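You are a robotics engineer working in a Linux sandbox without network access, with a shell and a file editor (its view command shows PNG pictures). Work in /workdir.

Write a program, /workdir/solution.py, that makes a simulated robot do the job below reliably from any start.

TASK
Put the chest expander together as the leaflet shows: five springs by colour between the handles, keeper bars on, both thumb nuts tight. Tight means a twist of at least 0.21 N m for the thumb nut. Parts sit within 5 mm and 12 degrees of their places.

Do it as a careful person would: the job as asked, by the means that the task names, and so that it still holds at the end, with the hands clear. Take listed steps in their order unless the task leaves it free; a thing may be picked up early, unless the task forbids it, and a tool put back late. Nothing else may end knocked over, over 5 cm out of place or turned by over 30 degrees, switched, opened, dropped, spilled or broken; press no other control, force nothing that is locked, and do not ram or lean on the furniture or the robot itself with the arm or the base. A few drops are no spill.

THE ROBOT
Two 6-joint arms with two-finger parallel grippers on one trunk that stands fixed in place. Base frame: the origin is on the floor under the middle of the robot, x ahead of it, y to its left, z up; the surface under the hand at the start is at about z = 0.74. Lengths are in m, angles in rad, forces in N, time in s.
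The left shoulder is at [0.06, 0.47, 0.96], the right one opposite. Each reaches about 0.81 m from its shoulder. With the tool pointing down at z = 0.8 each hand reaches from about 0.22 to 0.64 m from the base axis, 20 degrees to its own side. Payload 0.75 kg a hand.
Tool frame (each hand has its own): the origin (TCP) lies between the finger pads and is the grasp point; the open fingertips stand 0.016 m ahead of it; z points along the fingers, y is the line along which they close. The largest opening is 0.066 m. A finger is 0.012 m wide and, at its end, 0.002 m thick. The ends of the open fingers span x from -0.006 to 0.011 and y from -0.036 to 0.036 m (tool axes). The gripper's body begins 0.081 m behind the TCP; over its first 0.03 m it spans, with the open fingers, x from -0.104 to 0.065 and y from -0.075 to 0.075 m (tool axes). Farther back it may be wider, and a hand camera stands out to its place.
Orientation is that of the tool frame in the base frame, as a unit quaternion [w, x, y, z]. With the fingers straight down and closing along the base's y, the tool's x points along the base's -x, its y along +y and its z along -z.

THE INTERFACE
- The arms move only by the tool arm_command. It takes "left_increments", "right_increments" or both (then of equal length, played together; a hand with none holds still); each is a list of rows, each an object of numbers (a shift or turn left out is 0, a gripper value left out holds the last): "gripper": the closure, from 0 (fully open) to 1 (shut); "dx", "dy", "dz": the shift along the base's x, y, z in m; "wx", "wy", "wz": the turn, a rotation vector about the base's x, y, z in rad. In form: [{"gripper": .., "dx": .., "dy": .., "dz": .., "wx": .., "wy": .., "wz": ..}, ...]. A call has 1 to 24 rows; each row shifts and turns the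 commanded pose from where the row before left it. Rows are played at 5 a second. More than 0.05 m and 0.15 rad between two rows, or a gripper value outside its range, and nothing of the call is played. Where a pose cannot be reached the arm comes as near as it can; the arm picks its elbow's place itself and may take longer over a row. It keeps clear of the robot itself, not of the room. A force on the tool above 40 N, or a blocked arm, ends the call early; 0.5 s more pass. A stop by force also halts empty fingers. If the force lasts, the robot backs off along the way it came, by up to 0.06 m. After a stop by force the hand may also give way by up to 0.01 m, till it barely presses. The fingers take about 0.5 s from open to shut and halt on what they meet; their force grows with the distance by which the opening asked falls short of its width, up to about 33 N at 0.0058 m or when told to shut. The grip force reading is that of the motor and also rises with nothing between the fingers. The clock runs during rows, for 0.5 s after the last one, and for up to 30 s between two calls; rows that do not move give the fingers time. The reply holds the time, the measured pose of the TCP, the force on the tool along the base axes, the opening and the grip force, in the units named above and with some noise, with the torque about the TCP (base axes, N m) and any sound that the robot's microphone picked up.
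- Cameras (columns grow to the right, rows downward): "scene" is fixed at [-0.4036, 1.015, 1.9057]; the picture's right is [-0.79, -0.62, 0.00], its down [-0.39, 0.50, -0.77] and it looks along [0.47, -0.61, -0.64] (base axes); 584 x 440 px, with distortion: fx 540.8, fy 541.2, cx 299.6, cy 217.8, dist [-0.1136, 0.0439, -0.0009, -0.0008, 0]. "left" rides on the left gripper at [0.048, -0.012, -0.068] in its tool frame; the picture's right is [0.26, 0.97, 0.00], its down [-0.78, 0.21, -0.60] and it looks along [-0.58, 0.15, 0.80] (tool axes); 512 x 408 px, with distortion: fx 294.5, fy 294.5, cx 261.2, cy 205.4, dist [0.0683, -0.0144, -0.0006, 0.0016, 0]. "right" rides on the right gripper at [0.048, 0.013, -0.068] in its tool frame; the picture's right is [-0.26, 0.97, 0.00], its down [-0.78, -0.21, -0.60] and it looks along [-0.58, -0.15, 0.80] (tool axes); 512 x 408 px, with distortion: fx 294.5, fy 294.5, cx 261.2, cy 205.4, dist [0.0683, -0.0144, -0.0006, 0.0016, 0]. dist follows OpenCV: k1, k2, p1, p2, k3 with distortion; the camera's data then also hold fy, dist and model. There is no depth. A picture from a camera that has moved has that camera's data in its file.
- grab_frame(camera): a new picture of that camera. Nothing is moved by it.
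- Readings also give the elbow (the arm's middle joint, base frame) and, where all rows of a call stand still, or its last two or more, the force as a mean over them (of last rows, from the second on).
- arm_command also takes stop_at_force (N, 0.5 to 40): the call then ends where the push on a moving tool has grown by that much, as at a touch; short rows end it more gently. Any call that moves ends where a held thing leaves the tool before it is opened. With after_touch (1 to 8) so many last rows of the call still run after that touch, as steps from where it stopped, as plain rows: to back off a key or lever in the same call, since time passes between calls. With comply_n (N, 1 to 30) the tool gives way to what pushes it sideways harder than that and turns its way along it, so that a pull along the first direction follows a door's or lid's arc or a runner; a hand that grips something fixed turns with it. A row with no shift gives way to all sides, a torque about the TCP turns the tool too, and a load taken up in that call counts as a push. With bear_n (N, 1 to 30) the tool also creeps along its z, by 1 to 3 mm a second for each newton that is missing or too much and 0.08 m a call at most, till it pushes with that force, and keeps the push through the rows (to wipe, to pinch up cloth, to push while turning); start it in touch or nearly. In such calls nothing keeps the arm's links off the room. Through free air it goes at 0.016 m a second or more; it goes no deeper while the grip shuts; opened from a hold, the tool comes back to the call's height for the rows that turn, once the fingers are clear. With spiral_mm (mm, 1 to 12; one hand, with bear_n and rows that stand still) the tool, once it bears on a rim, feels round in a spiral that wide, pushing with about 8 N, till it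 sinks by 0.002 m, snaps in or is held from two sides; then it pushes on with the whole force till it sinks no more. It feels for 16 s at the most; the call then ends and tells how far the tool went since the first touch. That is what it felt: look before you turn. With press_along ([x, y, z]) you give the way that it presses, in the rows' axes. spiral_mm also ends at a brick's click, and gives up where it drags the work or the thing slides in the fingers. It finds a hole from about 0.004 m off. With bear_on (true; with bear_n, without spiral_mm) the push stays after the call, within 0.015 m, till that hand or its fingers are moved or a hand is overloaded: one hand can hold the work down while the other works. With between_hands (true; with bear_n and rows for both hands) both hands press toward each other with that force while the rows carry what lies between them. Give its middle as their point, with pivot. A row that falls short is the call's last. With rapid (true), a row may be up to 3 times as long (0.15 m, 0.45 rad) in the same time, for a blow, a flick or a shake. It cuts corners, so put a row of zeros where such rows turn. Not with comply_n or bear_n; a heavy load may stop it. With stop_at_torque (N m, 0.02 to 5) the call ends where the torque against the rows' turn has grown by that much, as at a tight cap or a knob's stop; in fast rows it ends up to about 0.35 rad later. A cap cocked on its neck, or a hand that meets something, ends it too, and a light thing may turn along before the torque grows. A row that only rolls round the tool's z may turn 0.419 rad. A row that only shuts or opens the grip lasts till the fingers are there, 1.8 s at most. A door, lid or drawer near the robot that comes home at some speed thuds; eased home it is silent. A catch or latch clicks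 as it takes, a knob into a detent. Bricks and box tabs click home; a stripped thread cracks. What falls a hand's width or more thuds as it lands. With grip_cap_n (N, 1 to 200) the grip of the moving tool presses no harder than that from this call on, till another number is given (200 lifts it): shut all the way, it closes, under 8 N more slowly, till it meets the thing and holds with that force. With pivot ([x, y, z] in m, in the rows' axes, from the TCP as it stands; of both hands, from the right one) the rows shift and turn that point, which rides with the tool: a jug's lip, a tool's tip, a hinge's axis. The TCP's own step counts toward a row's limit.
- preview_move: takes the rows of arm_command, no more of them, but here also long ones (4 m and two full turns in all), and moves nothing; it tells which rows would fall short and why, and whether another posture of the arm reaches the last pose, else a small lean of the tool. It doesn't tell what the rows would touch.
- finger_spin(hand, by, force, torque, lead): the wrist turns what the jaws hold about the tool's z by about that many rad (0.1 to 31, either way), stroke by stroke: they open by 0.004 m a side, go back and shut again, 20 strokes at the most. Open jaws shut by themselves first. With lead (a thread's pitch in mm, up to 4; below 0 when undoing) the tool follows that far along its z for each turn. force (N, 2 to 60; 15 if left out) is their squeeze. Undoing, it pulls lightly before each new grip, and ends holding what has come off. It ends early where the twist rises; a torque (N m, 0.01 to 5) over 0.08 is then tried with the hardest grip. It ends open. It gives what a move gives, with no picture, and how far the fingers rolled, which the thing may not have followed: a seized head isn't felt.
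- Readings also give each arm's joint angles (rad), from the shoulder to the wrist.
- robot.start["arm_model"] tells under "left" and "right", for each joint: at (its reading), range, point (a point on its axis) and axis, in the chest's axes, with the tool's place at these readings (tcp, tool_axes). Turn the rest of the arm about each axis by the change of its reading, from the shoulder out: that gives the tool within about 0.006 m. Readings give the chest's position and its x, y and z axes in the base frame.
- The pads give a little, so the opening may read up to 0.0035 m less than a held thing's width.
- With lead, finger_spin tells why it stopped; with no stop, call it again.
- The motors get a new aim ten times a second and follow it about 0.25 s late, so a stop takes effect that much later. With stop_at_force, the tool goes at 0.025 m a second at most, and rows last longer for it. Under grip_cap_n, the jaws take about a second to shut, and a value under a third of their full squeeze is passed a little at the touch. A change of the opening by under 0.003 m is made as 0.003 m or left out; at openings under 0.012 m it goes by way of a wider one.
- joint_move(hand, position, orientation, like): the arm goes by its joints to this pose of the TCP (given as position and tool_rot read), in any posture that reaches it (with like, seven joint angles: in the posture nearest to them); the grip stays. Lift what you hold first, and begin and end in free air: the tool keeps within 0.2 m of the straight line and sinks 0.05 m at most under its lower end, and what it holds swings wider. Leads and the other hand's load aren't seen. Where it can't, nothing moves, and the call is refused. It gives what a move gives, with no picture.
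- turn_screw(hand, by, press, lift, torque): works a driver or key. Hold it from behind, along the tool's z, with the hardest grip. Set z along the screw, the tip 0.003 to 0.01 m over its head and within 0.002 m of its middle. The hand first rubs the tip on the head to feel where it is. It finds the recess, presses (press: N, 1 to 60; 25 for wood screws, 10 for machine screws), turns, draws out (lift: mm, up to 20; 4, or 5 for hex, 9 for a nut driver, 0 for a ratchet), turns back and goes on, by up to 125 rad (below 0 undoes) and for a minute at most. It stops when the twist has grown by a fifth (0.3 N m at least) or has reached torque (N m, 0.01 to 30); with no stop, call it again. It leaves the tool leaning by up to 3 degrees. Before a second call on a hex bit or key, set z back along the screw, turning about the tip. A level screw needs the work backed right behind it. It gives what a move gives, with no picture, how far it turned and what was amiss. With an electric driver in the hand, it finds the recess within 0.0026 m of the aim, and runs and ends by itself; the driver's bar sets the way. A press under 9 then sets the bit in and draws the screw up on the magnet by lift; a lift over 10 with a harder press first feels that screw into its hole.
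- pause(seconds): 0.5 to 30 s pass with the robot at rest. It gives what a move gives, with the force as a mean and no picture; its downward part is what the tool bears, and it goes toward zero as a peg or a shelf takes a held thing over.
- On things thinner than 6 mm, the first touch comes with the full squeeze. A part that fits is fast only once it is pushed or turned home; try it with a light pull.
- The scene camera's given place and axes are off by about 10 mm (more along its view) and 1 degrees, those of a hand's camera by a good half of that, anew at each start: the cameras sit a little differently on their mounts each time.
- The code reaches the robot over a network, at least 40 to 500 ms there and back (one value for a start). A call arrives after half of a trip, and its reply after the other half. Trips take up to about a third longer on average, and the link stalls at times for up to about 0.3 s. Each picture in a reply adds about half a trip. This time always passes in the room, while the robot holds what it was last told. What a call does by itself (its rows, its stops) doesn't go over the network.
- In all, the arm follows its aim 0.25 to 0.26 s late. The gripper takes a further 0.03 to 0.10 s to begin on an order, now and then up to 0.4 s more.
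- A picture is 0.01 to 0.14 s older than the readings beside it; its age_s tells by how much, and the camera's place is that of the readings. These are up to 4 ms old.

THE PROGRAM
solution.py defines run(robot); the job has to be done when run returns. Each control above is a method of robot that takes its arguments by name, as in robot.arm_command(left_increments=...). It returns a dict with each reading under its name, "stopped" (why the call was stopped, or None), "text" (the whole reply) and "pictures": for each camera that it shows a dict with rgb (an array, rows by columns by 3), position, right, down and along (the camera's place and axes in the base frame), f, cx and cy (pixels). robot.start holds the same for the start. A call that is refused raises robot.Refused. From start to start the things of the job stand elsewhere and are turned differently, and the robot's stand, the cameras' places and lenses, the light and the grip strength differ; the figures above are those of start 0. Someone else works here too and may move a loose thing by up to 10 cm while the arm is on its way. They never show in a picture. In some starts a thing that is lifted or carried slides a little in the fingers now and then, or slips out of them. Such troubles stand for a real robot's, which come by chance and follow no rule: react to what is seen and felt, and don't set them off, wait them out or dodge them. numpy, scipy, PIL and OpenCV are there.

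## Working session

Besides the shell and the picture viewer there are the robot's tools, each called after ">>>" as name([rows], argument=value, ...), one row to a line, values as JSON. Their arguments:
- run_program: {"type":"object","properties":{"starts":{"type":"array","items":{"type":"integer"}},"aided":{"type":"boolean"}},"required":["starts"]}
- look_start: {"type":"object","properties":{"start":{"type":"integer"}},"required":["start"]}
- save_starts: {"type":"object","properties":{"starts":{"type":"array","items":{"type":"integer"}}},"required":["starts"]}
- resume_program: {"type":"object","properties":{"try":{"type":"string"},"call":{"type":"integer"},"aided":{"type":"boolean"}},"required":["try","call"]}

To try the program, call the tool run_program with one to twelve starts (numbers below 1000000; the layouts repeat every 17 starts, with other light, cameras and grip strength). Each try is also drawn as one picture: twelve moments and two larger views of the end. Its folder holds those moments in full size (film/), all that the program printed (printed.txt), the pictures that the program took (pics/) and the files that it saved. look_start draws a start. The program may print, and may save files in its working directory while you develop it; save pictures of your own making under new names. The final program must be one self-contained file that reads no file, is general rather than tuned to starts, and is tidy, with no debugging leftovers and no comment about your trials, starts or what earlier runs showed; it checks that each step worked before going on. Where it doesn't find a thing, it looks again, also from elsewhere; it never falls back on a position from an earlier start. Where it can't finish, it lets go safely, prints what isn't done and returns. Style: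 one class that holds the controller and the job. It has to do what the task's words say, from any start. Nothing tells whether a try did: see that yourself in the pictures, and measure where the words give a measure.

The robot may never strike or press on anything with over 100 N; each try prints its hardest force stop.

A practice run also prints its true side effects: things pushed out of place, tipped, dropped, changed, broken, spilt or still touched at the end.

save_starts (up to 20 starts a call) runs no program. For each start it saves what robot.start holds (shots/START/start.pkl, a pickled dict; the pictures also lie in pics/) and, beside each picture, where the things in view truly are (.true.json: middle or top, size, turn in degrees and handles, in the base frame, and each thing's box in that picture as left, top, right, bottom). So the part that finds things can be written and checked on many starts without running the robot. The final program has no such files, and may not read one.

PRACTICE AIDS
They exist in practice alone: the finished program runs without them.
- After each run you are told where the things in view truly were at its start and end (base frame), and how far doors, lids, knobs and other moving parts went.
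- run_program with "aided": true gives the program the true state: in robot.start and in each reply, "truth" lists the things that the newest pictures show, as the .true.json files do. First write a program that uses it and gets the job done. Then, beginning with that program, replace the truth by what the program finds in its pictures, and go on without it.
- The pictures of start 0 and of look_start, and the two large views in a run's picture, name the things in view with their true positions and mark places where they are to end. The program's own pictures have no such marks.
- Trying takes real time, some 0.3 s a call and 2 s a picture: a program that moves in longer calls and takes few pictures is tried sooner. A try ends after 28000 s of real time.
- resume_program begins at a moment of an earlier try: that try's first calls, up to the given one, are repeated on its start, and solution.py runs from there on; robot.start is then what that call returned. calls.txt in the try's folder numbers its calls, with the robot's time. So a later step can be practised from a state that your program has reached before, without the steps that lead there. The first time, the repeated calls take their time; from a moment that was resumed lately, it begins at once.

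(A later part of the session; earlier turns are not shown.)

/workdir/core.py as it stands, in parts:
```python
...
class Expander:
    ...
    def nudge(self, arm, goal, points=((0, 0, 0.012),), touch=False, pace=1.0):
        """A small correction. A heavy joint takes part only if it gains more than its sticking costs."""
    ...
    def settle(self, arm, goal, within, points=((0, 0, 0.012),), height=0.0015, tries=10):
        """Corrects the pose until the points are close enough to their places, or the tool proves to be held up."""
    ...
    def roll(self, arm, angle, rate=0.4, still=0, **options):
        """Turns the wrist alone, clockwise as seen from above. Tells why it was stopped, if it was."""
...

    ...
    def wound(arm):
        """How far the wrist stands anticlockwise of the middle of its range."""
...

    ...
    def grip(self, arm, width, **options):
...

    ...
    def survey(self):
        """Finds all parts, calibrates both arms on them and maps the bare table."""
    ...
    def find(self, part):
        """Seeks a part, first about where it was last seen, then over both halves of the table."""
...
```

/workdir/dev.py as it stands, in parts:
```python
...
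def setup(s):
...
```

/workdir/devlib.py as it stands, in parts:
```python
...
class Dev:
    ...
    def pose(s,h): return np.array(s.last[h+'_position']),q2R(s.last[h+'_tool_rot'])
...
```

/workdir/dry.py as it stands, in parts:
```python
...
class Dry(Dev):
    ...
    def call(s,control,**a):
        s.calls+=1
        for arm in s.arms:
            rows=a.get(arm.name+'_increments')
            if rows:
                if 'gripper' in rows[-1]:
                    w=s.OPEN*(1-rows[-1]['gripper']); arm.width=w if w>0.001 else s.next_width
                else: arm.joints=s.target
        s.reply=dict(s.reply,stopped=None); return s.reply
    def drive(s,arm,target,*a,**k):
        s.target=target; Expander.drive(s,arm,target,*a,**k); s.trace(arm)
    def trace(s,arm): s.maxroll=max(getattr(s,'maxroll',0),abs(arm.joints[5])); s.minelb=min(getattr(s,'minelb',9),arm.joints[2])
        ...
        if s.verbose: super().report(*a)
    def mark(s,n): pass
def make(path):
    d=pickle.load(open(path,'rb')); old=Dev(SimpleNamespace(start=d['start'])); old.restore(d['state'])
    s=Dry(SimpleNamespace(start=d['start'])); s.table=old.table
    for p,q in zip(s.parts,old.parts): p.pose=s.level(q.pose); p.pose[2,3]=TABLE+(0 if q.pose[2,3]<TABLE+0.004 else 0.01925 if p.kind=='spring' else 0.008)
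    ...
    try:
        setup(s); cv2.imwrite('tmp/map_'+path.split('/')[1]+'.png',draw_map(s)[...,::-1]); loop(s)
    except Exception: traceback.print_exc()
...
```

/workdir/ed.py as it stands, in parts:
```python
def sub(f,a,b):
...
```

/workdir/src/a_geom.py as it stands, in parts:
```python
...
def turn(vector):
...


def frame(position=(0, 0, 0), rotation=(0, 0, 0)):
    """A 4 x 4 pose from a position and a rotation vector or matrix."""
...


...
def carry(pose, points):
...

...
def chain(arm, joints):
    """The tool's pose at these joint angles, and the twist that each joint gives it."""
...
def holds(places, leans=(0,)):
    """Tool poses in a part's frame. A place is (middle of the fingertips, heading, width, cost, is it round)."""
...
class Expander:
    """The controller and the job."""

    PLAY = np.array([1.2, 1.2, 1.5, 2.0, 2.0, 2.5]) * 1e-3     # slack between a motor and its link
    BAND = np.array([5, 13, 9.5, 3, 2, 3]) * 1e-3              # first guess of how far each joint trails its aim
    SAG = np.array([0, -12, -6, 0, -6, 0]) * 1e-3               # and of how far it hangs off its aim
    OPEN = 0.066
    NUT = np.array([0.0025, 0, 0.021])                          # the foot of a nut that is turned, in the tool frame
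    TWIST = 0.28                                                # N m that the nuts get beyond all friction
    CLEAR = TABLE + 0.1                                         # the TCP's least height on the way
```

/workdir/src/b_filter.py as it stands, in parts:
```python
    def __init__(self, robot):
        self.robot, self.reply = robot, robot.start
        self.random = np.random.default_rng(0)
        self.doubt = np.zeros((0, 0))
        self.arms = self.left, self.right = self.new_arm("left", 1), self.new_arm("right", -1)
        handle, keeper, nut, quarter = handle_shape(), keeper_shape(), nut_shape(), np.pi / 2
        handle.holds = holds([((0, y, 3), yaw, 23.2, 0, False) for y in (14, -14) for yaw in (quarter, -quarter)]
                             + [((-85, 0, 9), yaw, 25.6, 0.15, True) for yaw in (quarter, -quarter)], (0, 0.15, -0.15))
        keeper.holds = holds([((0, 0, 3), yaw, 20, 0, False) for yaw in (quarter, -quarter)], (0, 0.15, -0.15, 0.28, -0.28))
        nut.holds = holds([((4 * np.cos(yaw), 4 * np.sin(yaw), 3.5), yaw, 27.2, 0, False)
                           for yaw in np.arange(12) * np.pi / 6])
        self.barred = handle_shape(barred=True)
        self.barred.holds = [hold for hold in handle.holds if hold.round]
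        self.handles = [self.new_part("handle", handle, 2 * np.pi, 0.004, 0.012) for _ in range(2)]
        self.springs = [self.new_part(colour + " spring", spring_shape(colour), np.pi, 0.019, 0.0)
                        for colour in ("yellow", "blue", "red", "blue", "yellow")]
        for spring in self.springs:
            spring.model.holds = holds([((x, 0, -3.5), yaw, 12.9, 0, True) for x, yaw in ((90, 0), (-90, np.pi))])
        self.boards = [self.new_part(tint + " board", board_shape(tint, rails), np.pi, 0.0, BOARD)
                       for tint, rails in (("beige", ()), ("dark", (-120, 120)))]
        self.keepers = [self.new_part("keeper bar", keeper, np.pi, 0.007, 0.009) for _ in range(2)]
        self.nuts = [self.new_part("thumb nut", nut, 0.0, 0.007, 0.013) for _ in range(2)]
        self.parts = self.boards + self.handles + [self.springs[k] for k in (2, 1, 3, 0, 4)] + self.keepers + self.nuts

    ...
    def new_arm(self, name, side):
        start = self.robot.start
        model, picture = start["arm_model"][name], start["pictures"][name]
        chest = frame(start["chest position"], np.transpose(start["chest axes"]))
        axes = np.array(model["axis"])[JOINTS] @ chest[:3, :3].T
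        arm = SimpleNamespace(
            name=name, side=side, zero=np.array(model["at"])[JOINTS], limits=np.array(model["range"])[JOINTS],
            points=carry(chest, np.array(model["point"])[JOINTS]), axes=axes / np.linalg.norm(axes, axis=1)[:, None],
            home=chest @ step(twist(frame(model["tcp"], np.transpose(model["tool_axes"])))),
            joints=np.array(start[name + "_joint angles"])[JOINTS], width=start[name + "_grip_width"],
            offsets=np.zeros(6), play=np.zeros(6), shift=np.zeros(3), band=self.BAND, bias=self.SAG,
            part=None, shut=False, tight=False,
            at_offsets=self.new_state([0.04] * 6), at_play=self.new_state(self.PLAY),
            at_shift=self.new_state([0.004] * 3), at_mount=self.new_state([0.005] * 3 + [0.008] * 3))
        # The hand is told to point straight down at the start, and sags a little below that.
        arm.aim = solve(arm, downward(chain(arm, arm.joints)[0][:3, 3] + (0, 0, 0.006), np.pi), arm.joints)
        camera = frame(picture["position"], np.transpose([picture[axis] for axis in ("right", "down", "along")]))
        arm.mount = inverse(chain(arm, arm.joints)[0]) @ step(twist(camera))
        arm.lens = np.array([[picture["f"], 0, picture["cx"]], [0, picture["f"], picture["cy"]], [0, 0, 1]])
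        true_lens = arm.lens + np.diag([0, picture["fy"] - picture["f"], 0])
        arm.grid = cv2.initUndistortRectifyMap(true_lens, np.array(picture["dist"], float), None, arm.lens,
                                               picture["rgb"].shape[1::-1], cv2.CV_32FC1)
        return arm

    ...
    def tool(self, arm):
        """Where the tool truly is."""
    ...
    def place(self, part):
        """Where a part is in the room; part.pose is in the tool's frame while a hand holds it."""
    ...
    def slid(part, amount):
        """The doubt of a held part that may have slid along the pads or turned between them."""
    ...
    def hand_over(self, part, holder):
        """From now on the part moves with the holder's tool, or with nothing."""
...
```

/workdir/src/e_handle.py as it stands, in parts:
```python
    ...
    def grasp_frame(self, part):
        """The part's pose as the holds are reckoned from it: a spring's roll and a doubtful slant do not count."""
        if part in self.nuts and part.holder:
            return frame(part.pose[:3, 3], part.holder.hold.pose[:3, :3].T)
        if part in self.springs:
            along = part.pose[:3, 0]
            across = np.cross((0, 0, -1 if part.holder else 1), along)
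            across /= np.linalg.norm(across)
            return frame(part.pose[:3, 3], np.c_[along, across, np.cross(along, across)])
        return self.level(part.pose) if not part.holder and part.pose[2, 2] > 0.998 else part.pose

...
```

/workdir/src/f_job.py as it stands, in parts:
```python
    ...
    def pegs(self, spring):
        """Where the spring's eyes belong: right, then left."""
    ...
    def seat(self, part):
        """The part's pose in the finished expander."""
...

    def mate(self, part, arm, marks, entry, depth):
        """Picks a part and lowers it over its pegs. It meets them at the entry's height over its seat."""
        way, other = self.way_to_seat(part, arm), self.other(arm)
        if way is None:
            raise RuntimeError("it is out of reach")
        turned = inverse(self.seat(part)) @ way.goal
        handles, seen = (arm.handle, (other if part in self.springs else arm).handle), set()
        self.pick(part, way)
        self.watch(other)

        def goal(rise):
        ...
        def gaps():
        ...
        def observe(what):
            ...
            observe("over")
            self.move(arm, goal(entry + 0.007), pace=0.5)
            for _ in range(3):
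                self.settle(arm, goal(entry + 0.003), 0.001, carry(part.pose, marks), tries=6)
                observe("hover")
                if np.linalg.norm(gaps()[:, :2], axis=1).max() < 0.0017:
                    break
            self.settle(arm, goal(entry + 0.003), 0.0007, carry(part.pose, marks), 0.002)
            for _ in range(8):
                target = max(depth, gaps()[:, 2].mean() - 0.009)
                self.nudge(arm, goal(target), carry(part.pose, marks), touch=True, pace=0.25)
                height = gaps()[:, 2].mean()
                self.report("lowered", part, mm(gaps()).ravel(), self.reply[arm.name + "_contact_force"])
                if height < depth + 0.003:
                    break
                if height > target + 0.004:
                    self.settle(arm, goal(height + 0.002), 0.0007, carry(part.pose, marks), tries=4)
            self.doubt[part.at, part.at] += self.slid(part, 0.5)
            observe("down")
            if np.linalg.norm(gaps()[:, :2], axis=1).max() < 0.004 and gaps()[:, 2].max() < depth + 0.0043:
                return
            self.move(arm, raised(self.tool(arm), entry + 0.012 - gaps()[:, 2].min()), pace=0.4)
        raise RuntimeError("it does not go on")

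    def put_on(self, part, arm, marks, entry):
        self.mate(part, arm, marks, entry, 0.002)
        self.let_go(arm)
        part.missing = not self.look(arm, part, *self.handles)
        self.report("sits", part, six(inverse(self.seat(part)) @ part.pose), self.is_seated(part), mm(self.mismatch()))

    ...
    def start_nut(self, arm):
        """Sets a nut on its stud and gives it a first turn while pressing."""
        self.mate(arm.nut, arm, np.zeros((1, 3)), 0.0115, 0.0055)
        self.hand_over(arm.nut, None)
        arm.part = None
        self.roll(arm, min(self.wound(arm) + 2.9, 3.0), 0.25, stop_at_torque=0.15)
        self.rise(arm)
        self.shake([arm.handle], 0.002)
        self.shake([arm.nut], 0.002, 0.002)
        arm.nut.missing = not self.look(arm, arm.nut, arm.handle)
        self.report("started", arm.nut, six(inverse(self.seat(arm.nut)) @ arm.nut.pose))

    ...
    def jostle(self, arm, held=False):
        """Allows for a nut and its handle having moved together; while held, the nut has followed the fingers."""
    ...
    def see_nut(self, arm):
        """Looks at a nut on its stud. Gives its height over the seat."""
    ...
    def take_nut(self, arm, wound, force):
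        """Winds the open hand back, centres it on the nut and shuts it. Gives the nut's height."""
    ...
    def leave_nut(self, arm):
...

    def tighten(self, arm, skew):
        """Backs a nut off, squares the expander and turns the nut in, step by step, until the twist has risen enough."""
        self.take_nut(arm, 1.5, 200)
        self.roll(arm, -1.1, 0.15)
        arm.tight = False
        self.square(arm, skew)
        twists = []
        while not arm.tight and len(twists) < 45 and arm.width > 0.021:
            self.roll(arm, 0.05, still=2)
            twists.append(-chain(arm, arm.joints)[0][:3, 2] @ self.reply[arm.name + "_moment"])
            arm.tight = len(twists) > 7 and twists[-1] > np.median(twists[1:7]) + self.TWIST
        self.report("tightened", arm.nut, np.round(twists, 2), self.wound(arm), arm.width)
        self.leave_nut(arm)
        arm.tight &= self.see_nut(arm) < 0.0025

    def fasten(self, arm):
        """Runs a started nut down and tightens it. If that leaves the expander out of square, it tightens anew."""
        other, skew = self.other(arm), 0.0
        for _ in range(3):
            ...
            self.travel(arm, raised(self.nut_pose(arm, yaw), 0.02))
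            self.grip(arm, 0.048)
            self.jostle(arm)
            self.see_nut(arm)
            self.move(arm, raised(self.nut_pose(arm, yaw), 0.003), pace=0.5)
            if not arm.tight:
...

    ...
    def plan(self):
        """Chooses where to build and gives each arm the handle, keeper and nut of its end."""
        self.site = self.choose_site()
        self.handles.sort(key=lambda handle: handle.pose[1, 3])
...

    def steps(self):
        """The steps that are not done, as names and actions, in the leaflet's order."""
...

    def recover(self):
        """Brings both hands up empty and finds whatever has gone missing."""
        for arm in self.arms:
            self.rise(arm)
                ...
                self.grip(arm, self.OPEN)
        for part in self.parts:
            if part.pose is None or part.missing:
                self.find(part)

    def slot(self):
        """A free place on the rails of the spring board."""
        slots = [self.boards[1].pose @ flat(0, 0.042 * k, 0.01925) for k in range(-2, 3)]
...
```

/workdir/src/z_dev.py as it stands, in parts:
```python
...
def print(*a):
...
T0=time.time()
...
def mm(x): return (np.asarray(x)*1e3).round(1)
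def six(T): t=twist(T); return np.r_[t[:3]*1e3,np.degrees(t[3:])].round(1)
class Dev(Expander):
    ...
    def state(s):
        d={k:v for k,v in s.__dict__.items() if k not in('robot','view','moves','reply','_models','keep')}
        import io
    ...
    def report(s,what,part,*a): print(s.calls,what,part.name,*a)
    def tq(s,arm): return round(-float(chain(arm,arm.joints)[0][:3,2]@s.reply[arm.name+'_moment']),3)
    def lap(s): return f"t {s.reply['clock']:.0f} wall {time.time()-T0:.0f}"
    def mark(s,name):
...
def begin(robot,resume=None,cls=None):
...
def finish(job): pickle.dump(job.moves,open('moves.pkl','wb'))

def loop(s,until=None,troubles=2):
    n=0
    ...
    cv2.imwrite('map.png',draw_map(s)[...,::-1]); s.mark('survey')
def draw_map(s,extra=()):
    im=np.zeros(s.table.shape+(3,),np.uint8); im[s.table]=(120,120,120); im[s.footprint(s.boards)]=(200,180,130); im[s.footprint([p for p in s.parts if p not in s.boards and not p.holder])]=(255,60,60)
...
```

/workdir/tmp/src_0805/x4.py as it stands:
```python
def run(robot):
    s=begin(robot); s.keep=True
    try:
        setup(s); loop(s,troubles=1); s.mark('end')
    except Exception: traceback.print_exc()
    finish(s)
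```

View /workdir/tmp/m.png

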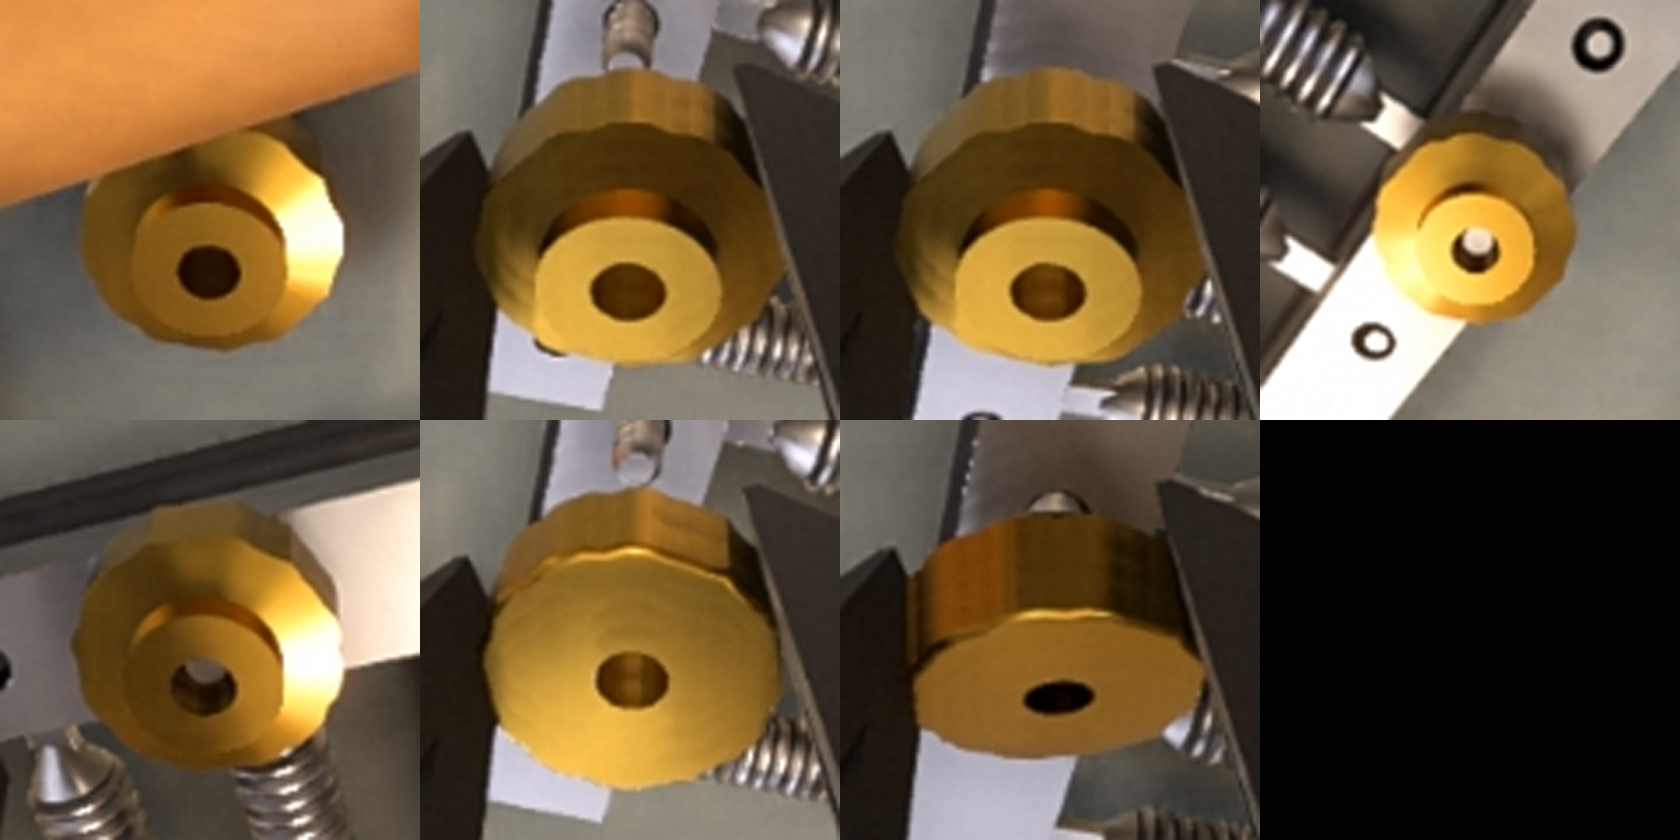

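```bash
cd /workdir; cp -r src tmp/src_0930; cat > tmp/e1.py <<'E'
import sys; sys.path.insert(0,'/workdir')
from ed import sub
sub('f_job.py','''    def mate(self, part, arm, marks, entry, depth):
        """Picks a part and lowers it over its pegs. It meets them at the entry's height over its seat."""''',
'''    def mate(self, part, arm, marks, entry, depth, bite):
        """Picks a part and lowers it over its pegs, from the entry's height over its seat to the depth, bite by bite."""''')
sub('f_job.py','''            for _ in range(8):
                target = max(depth, gaps()[:, 2].mean() - 0.009)
                self.nudge(arm, goal(target), carry(part.pose, marks), touch=True, pace=0.25)
                height = gaps()[:, 2].mean()
                self.report("lowered", part, mm(gaps()).ravel(), self.reply[arm.name + "_contact_force"])
                if height < depth + 0.003:
                    break
                if height > target + 0.004:
                    self.settle(arm, goal(height + 0.002), 0.0007, carry(part.pose, marks), tries=4)
            self.doubt[part.at, part.at] += self.slid(part, 0.5)
            observe("down")
            if np.linalg.norm(gaps()[:, :2], axis=1).max() < 0.004 and gaps()[:, 2].max() < depth + 0.0043:
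                return
''','''            aside = np.eye(4)
            for k in range(8):
                target = max(depth, min(gaps()[:, 2].mean(), entry) - bite)
                self.nudge(arm, aside @ goal(target), carry(part.pose, marks), touch=True, pace=0.1)
                height = gaps()[:, 2].mean()
                self.report("lowered", part, mm(gaps()).ravel(), self.reply[arm.name + "_contact_force"])
                if height < depth + 0.003:
                    break
                if height > target + 0.6 * bite:
                    aside = frame(turn((0, 0, 2.4 * k))[0] * 0.0004 * np.sqrt(k))
                    self.settle(arm, aside @ goal(height + 0.002), 0.0007, carry(part.pose, marks), tries=4)
            self.doubt[part.at, part.at] += self.slid(part, 0.5)
            observe("down")
            if np.linalg.norm(gaps()[:, :2], axis=1).max() < 0.004 and gaps()[:, 2].max() < depth + 0.0043 and (
                    part in self.springs or self.place(part)[2, 2] > 0.99):
                return
''')
sub('f_job.py','self.mate(part, arm, marks, entry, 0.002)','self.mate(part, arm, marks, entry, 0.002, 0.006)')
sub('f_job.py','''0.0115, 0.0055)
        self.hand_over(arm.nut, None)
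        arm.part = None
        self.roll(arm, min(self.wound(arm) + 2.9, 3.0), 0.25, stop_at_torque=0.15)
''','''0.0115, 0.0055, 0.003)
        self.hand_over(arm.nut, None)
        arm.part = None
        if self.tool(arm)[2, 2] < -0.995:
            self.roll(arm, min(self.wound(arm) + 2.9, 2.0), 0.25, stop_at_torque=0.15)
''')
sub('f_job.py','''        twists = []
        while not arm.tight and len(twists) < 45 and arm.width > 0.021:
            self.roll(arm, 0.05, still=2)
            twists.append(-chain(arm, arm.joints)[0][:3, 2] @ self.reply[arm.name + "_moment"])
            arm.tight = len(twists) > 7 and twists[-1] > np.median(twists[1:7]) + self.TWIST
        self.report("tightened", arm.nut, np.round(twists, 2), self.wound(arm), arm.width)
        self.leave_nut(arm)
        arm.tight &= self.see_nut(arm) < 0.0025
''','''        readings, twists = [self.inch(arm)], np.zeros(1)
        while len(readings) < 50 and arm.width > 0.021 and twists.max() < 1.7 * self.TWIST and (twists > 0.8 * self.TWIST).sum() < 10:
            readings.append(self.inch(arm))
            twists = np.convolve(np.array(readings) - arm.drag, np.ones(3) / 3)
        self.report("tightened", arm.nut, arm.drag, np.round(readings, 2), twists.max(), self.wound(arm), arm.width)
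        self.leave_nut(arm)
        arm.tight = self.see_nut(arm) < 0.003 and twists.max() > 1.2 * self.TWIST
''')
sub('f_job.py','''    def tighten(self, arm, skew):
        """Backs a nut off, squares the expander and turns the nut in, step by step, until the twist has risen enough."""
        self.take_nut(arm, 1.5, 200)
''','''    def inch(self, arm):
        """Turns the wrist on by a little and gives its motor's torque."""
        self.roll(arm, 0.06, still=2)
        return -chain(arm, arm.joints)[0][:3, 2] @ self.reply[arm.name + "_moment"]

    def tighten(self, arm, skew):
        """Backs a nut off, squares the expander and turns the nut in until the twist is ample or the fingers slip."""
        self.take_nut(arm, 1.0, 200)
''')
sub('f_job.py','''            self.grip(arm, 0.048)
            self.jostle(arm)
''','''            self.grip(arm, 0.048)
            arm.drag = arm.drag or np.mean([self.inch(arm) for _ in range(10)])
            self.jostle(arm)
''')
sub('b_filter.py','part=None, shut=False, tight=False,','part=None, shut=False, tight=False, drag=None,')
sub('a_geom.py','''    TWIST = 0.28                                                # N m that the nuts get beyond all friction''','''    TWIST = 0.21                                                # N m that make a nut tight''') if open('/workdir/src/a_geom.py').read().count('TWIST = 0.28') else sub('b_filter.py','''    TWIST = 0.28                                                # N m that the nuts get beyond all friction''','''    TWIST = 0.21                                                # N m that make a nut tight''')
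sub('e_handle.py','''        if part in self.nuts and part.holder:
            return frame(part.pose[:3, 3], part.holder.hold.pose[:3, :3].T)''','''        if part in self.nuts and part.holder:
            axis = part.holder.hold.pose[:3, :3] @ part.pose[:3, 2]
            slant = np.cross((0, 0, 1), axis) * (axis[2] < 0.997)
            return frame(part.pose[:3, 3], part.holder.hold.pose[:3, :3].T @ turn(slant))''')
sub('b_filter.py','''nut.holds = holds([((4 * np.cos(yaw), 4 * np.sin(yaw), 3.5), yaw, 27.2, 0, False)''','''nut.holds = holds([((1.5 * np.cos(yaw), 1.5 * np.sin(yaw), 3.5), yaw, 27.2, 0, False)''')
sub('b_filter.py','''        self.doubt = np.zeros((0, 0))
''','''        self.doubt, self.site = np.zeros((0, 0)), None
''')
sub('f_job.py','''        """Chooses where to build and gives each arm the handle, keeper and nut of its end."""
''','''        """Finds all parts, chooses where to build and gives each arm the handle, keeper and nut of its end."""
        self.survey()
''')
sub('f_job.py','''    def recover(self):
        """Brings both hands up empty and finds whatever has gone missing."""
        for arm in self.arms:''','''    def empty_hands(self):
        """Brings both hands up, open and empty; what they hold is laid down."""
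        for arm in self.arms:''')
sub('f_job.py','''        for part in self.parts:
            if part.pose is None or part.missing:
                self.find(part)

    def slot(self):''','''
    def slot(self):''')
open('/workdir/src/f_job.py','a').write('''
    def next_step(self):
        """Finds whatever has gone missing and does the first step that is not done."""
        self.empty_hands()
        if self.site is None:
            self.plan()
        for part in self.parts:
            if part.pose is None or part.missing:
                self.find(part)
        self.undone = dict(self.steps())
        for name, action in list(self.undone.items())[:1]:
            print("Next:", name)
            action()

    def work(self):
        troubles = []
        for _ in range(80):
            if self.undone and len(troubles) < 15:
                self.attempt(self.next_step, troubles)
        for action in (self.empty_hands, self.empty_hands, partial(self.rest, self.left), partial(self.rest, self.right)):
            self.attempt(action, troubles)
        print("Not done: " + ", ".join(self.undone) if self.undone else "The chest expander is put together.")

    def attempt(self, action, troubles):
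        try:
            action()
        except (RuntimeError, self.robot.Refused) as trouble:
            troubles.append(trouble)
            print("Trouble:", trouble)
''')
sub('b_filter.py','''        self.doubt, self.site = np.zeros((0, 0)), None
''','''        self.doubt, self.site, self.undone = np.zeros((0, 0)), None, {"the whole expander": None}
''')
s=open('/workdir/src/z_dev.py').read()
a=s.index('def loop('); b=s.index('def draw_map')
s=s[:a]+s[b:]
s=s.replace("k not in('robot','view','moves','reply','_models','keep')","k not in('robot','view','moves','reply','_models','keep','undone','start0','limit')")
s=s.replace("    def tq(s,arm)","""    limit=4500
    def next_step(s):
        if time.time()-T0>s.limit: raise TimeoutError('dev limit')
        s.mark(str(s.calls)); finish(s); print('STEP',s.lap()); super().next_step()
    def plan(s):
        super().plan(); print('site',six(s.site)); cv2.imwrite('map.png',draw_map(s)[...,::-1])
    def tq(s,arm)""")
open('/workdir/src/z_dev.py','w').write(s)
open('/workdir/src/x4.py','w').write('''def run(robot):
    s=begin(robot); s.keep=True
    try: s.work()
    except Exception: traceback.print_exc()
    s.mark('end'); finish(s); builtins.print('UNDONE',list(s.undone),s.lap())
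''')
E
python3 tmp/e1.py && python3 build.py z_dev.py x4.py && python3 -c "import dev" && grep -n "start0" src/z_dev.py | cut -c1-200
```

```text
24:        d={k:v for k,v in s.__dict__.items() if k not in('robot','view','moves','reply','_models','keep','undone','start0','limit')}
62:        pickle.dump(dict(state=s.state(),start={k:v for k,v in s.start0.items() if k!='truth'}),open(f'M_{name}.pkl','wb')); print('MARK',name,s.calls,'t',s.reply['clock'])
66:        d=pickle.load(open(resume,'rb')); job=cls(SimpleNamespace(start=d['start'])); job.restore(d['state']); job.robot=robot; job.start0=d['start']
69:        job=cls(robot); job.start0=robot.start; pickle.dump(robot.start,open('start.pkl','wb'))
```

```bash
cd /workdir; python3 - <<'E'
s=open('dry.py').read()
s=s.replace("setup(s); cv2.imwrite('tmp/map_'+path.split('/')[1]+'.png',draw_map(s)[...,::-1]); loop(s)","s.work()")
s=s.replace("else: arm.joints=s.target","else: arm.joints=s.target if s.target is not None else arm.aim")
s=s.replace("Expander.drive(s,arm,target,*a,**k); s.trace(arm)","Expander.drive(s,arm,target,*a,**k); s.trace(arm); s.target=None")
s=s.replace("    def mark(s,n): pass","    def mark(s,n): pass\n    def take_nut(s,arm,*a): s.next_width=0.026; arm.nut.pose[2,3]=max(arm.nut.pose[2,3]-0.001,0.762); return super().take_nut(arm,*a)\n    def inch(s,arm): super().inch(arm); return 0.5 if arm.shut else 0.1\ndev.finish=lambda s:None")
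open('dry.py','w').write(s)
E
ls runs/009_start*/M_*; OMP_NUM_THREADS=1 python3 dry.py runs/009_start1/M_survey.pkl 2>&1 | grep -v '^STEP' | cut -c1-160 | tail -50
```

```text
runs/009_start0/M_survey.pkl
runs/009_start1/M_survey.pkl
runs/009_start2/M_survey.pkl
runs/009_start4/M_survey.pkl
runs/009_start7/M_survey.pkl
runs/009_start9/M_survey.pkl
===== runs/009_start1/M_survey.pkl
site [408.  72. 740.   0.   0.  90.]
Next: the first handle
    grasp left handle tilt 0 lean 0 round False cost 0.11 [551.8 170.6 -99.4] -> [408. 192. -90.]
Next: the second handle
    grasp left handle tilt 0 lean 0 round False cost 0.13 [468.6 438.8  89. ] -> [360.   0. 180.]
Next: the second handle
    grasp right handle tilt 0 lean 0 round False cost 0.02 [359.8   0.5 180. ] -> [407.  -47.2  90. ]
Next: fetching the right keeper bar
    grasp left keeper bar tilt 0 lean 0 round False cost 0.05 [589.  428.5 179. ] -> [356.  64. 180.]
Next: fetching the right keeper bar
    grasp right keeper bar tilt 0.32 lean 0 round False cost 0.35 [ 356.    63.8 -180. ] -> [ 476. -420.   90.]
Next: fetching the right thumb nut
    grasp left thumb nut tilt 0 lean 0 round False cost 0.00 [441.7 502.8   1.4] -> [360.   8. -60.]
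Next: fetching the right thumb nut
    grasp right thumb nut tilt 0 lean 0 round False cost 0.13 [360.   8. -60.] -> [ 480. -476. -120.]
Next: spring 3 (red spring)
    grasp right red spring tilt 0.17 lean 0 round True cost 0.18 [ 525.4 -356.9    0.1] -> [406.6  72.3  89.8]
Next: spring 2 (blue spring)
    grasp right blue spring tilt 0 lean 0 round True cost 0.06 [ 525.5 -314.8    0.1] -> [378.6  72.3  89.8]
Next: spring 4 (blue spring)
    grasp right blue spring tilt 0.17 lean 0 round True cost 0.28 [ 526.5 -188.9    0.2] -> [434.6  72.3  89.8]
Next: spring 1 (yellow spring)
    grasp right yellow spring tilt 0 lean 0 round True cost 0.01 [ 525.6 -272.6   -0. ] -> [350.6  72.3  89.8]
Next: spring 5 (yellow spring)
    grasp right yellow spring tilt 0.32 lean 0 round True cost 0.40 [ 525.5 -230.6   -0.1] -> [462.6  72.3  89.8]
Next: the left keeper bar
    grasp left keeper bar tilt 0 lean 0 round False cost 0.31 [644.  427.4 179. ] -> [407.1 192.6 -90. ]
Next: the right keeper bar
    grasp right keeper bar tilt 0 lean 0 round False cost 0.02 [ 475.2 -420.2   89.9] -> [406.1 -48.   90. ]
Next: putting on the left thumb nut
    grasp left thumb nut tilt 0 lean 0 round False cost 0.00 [493.8 497.6  -0.7] -> [407.1 192.6 -30. ]
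Next: tightening the left thumb nut
    grasp right handle tilt 0 lean 0 round True cost 0.17 [406.1 -48.   90. ] -> [406.1 -48.   90. ]
    grasp right handle tilt 0 lean 0 round True cost 0.18 [416.6 -60.8  86.1] -> [416.6 -60.8  86.1]
    grasp right handle tilt 0 lean 0 round True cost 0.18 [424.  -74.   83.6] -> [424.  -74.   83.6]
Next: putting on the right thumb nut
    grasp right thumb nut tilt 0 lean 0 round False cost 0.00 [ 480.8 -476.2 -119.9] -> [429.9 -87.6 -68.7]
Next: tightening the right thumb nut
    grasp left handle tilt 0 lean 0 round True cost 0.16 [429.8 155.  -90. ] -> [429.8 155.  -90. ]
    grasp left handle tilt 0 lean 0 round True cost 0.16 [429.8 138.8 -90. ] -> [429.8 138.8 -90. ]
    grasp left handle tilt 0 lean 0 round True cost 0.17 [429.8 122.7 -89.9] -> [429.8 122.7 -89.9]
The chest expander is put together.
calls 1033 looks 188 roll 2.950035251066641 elbow 0.6320277944877786 cpu 4.87005877494812
```

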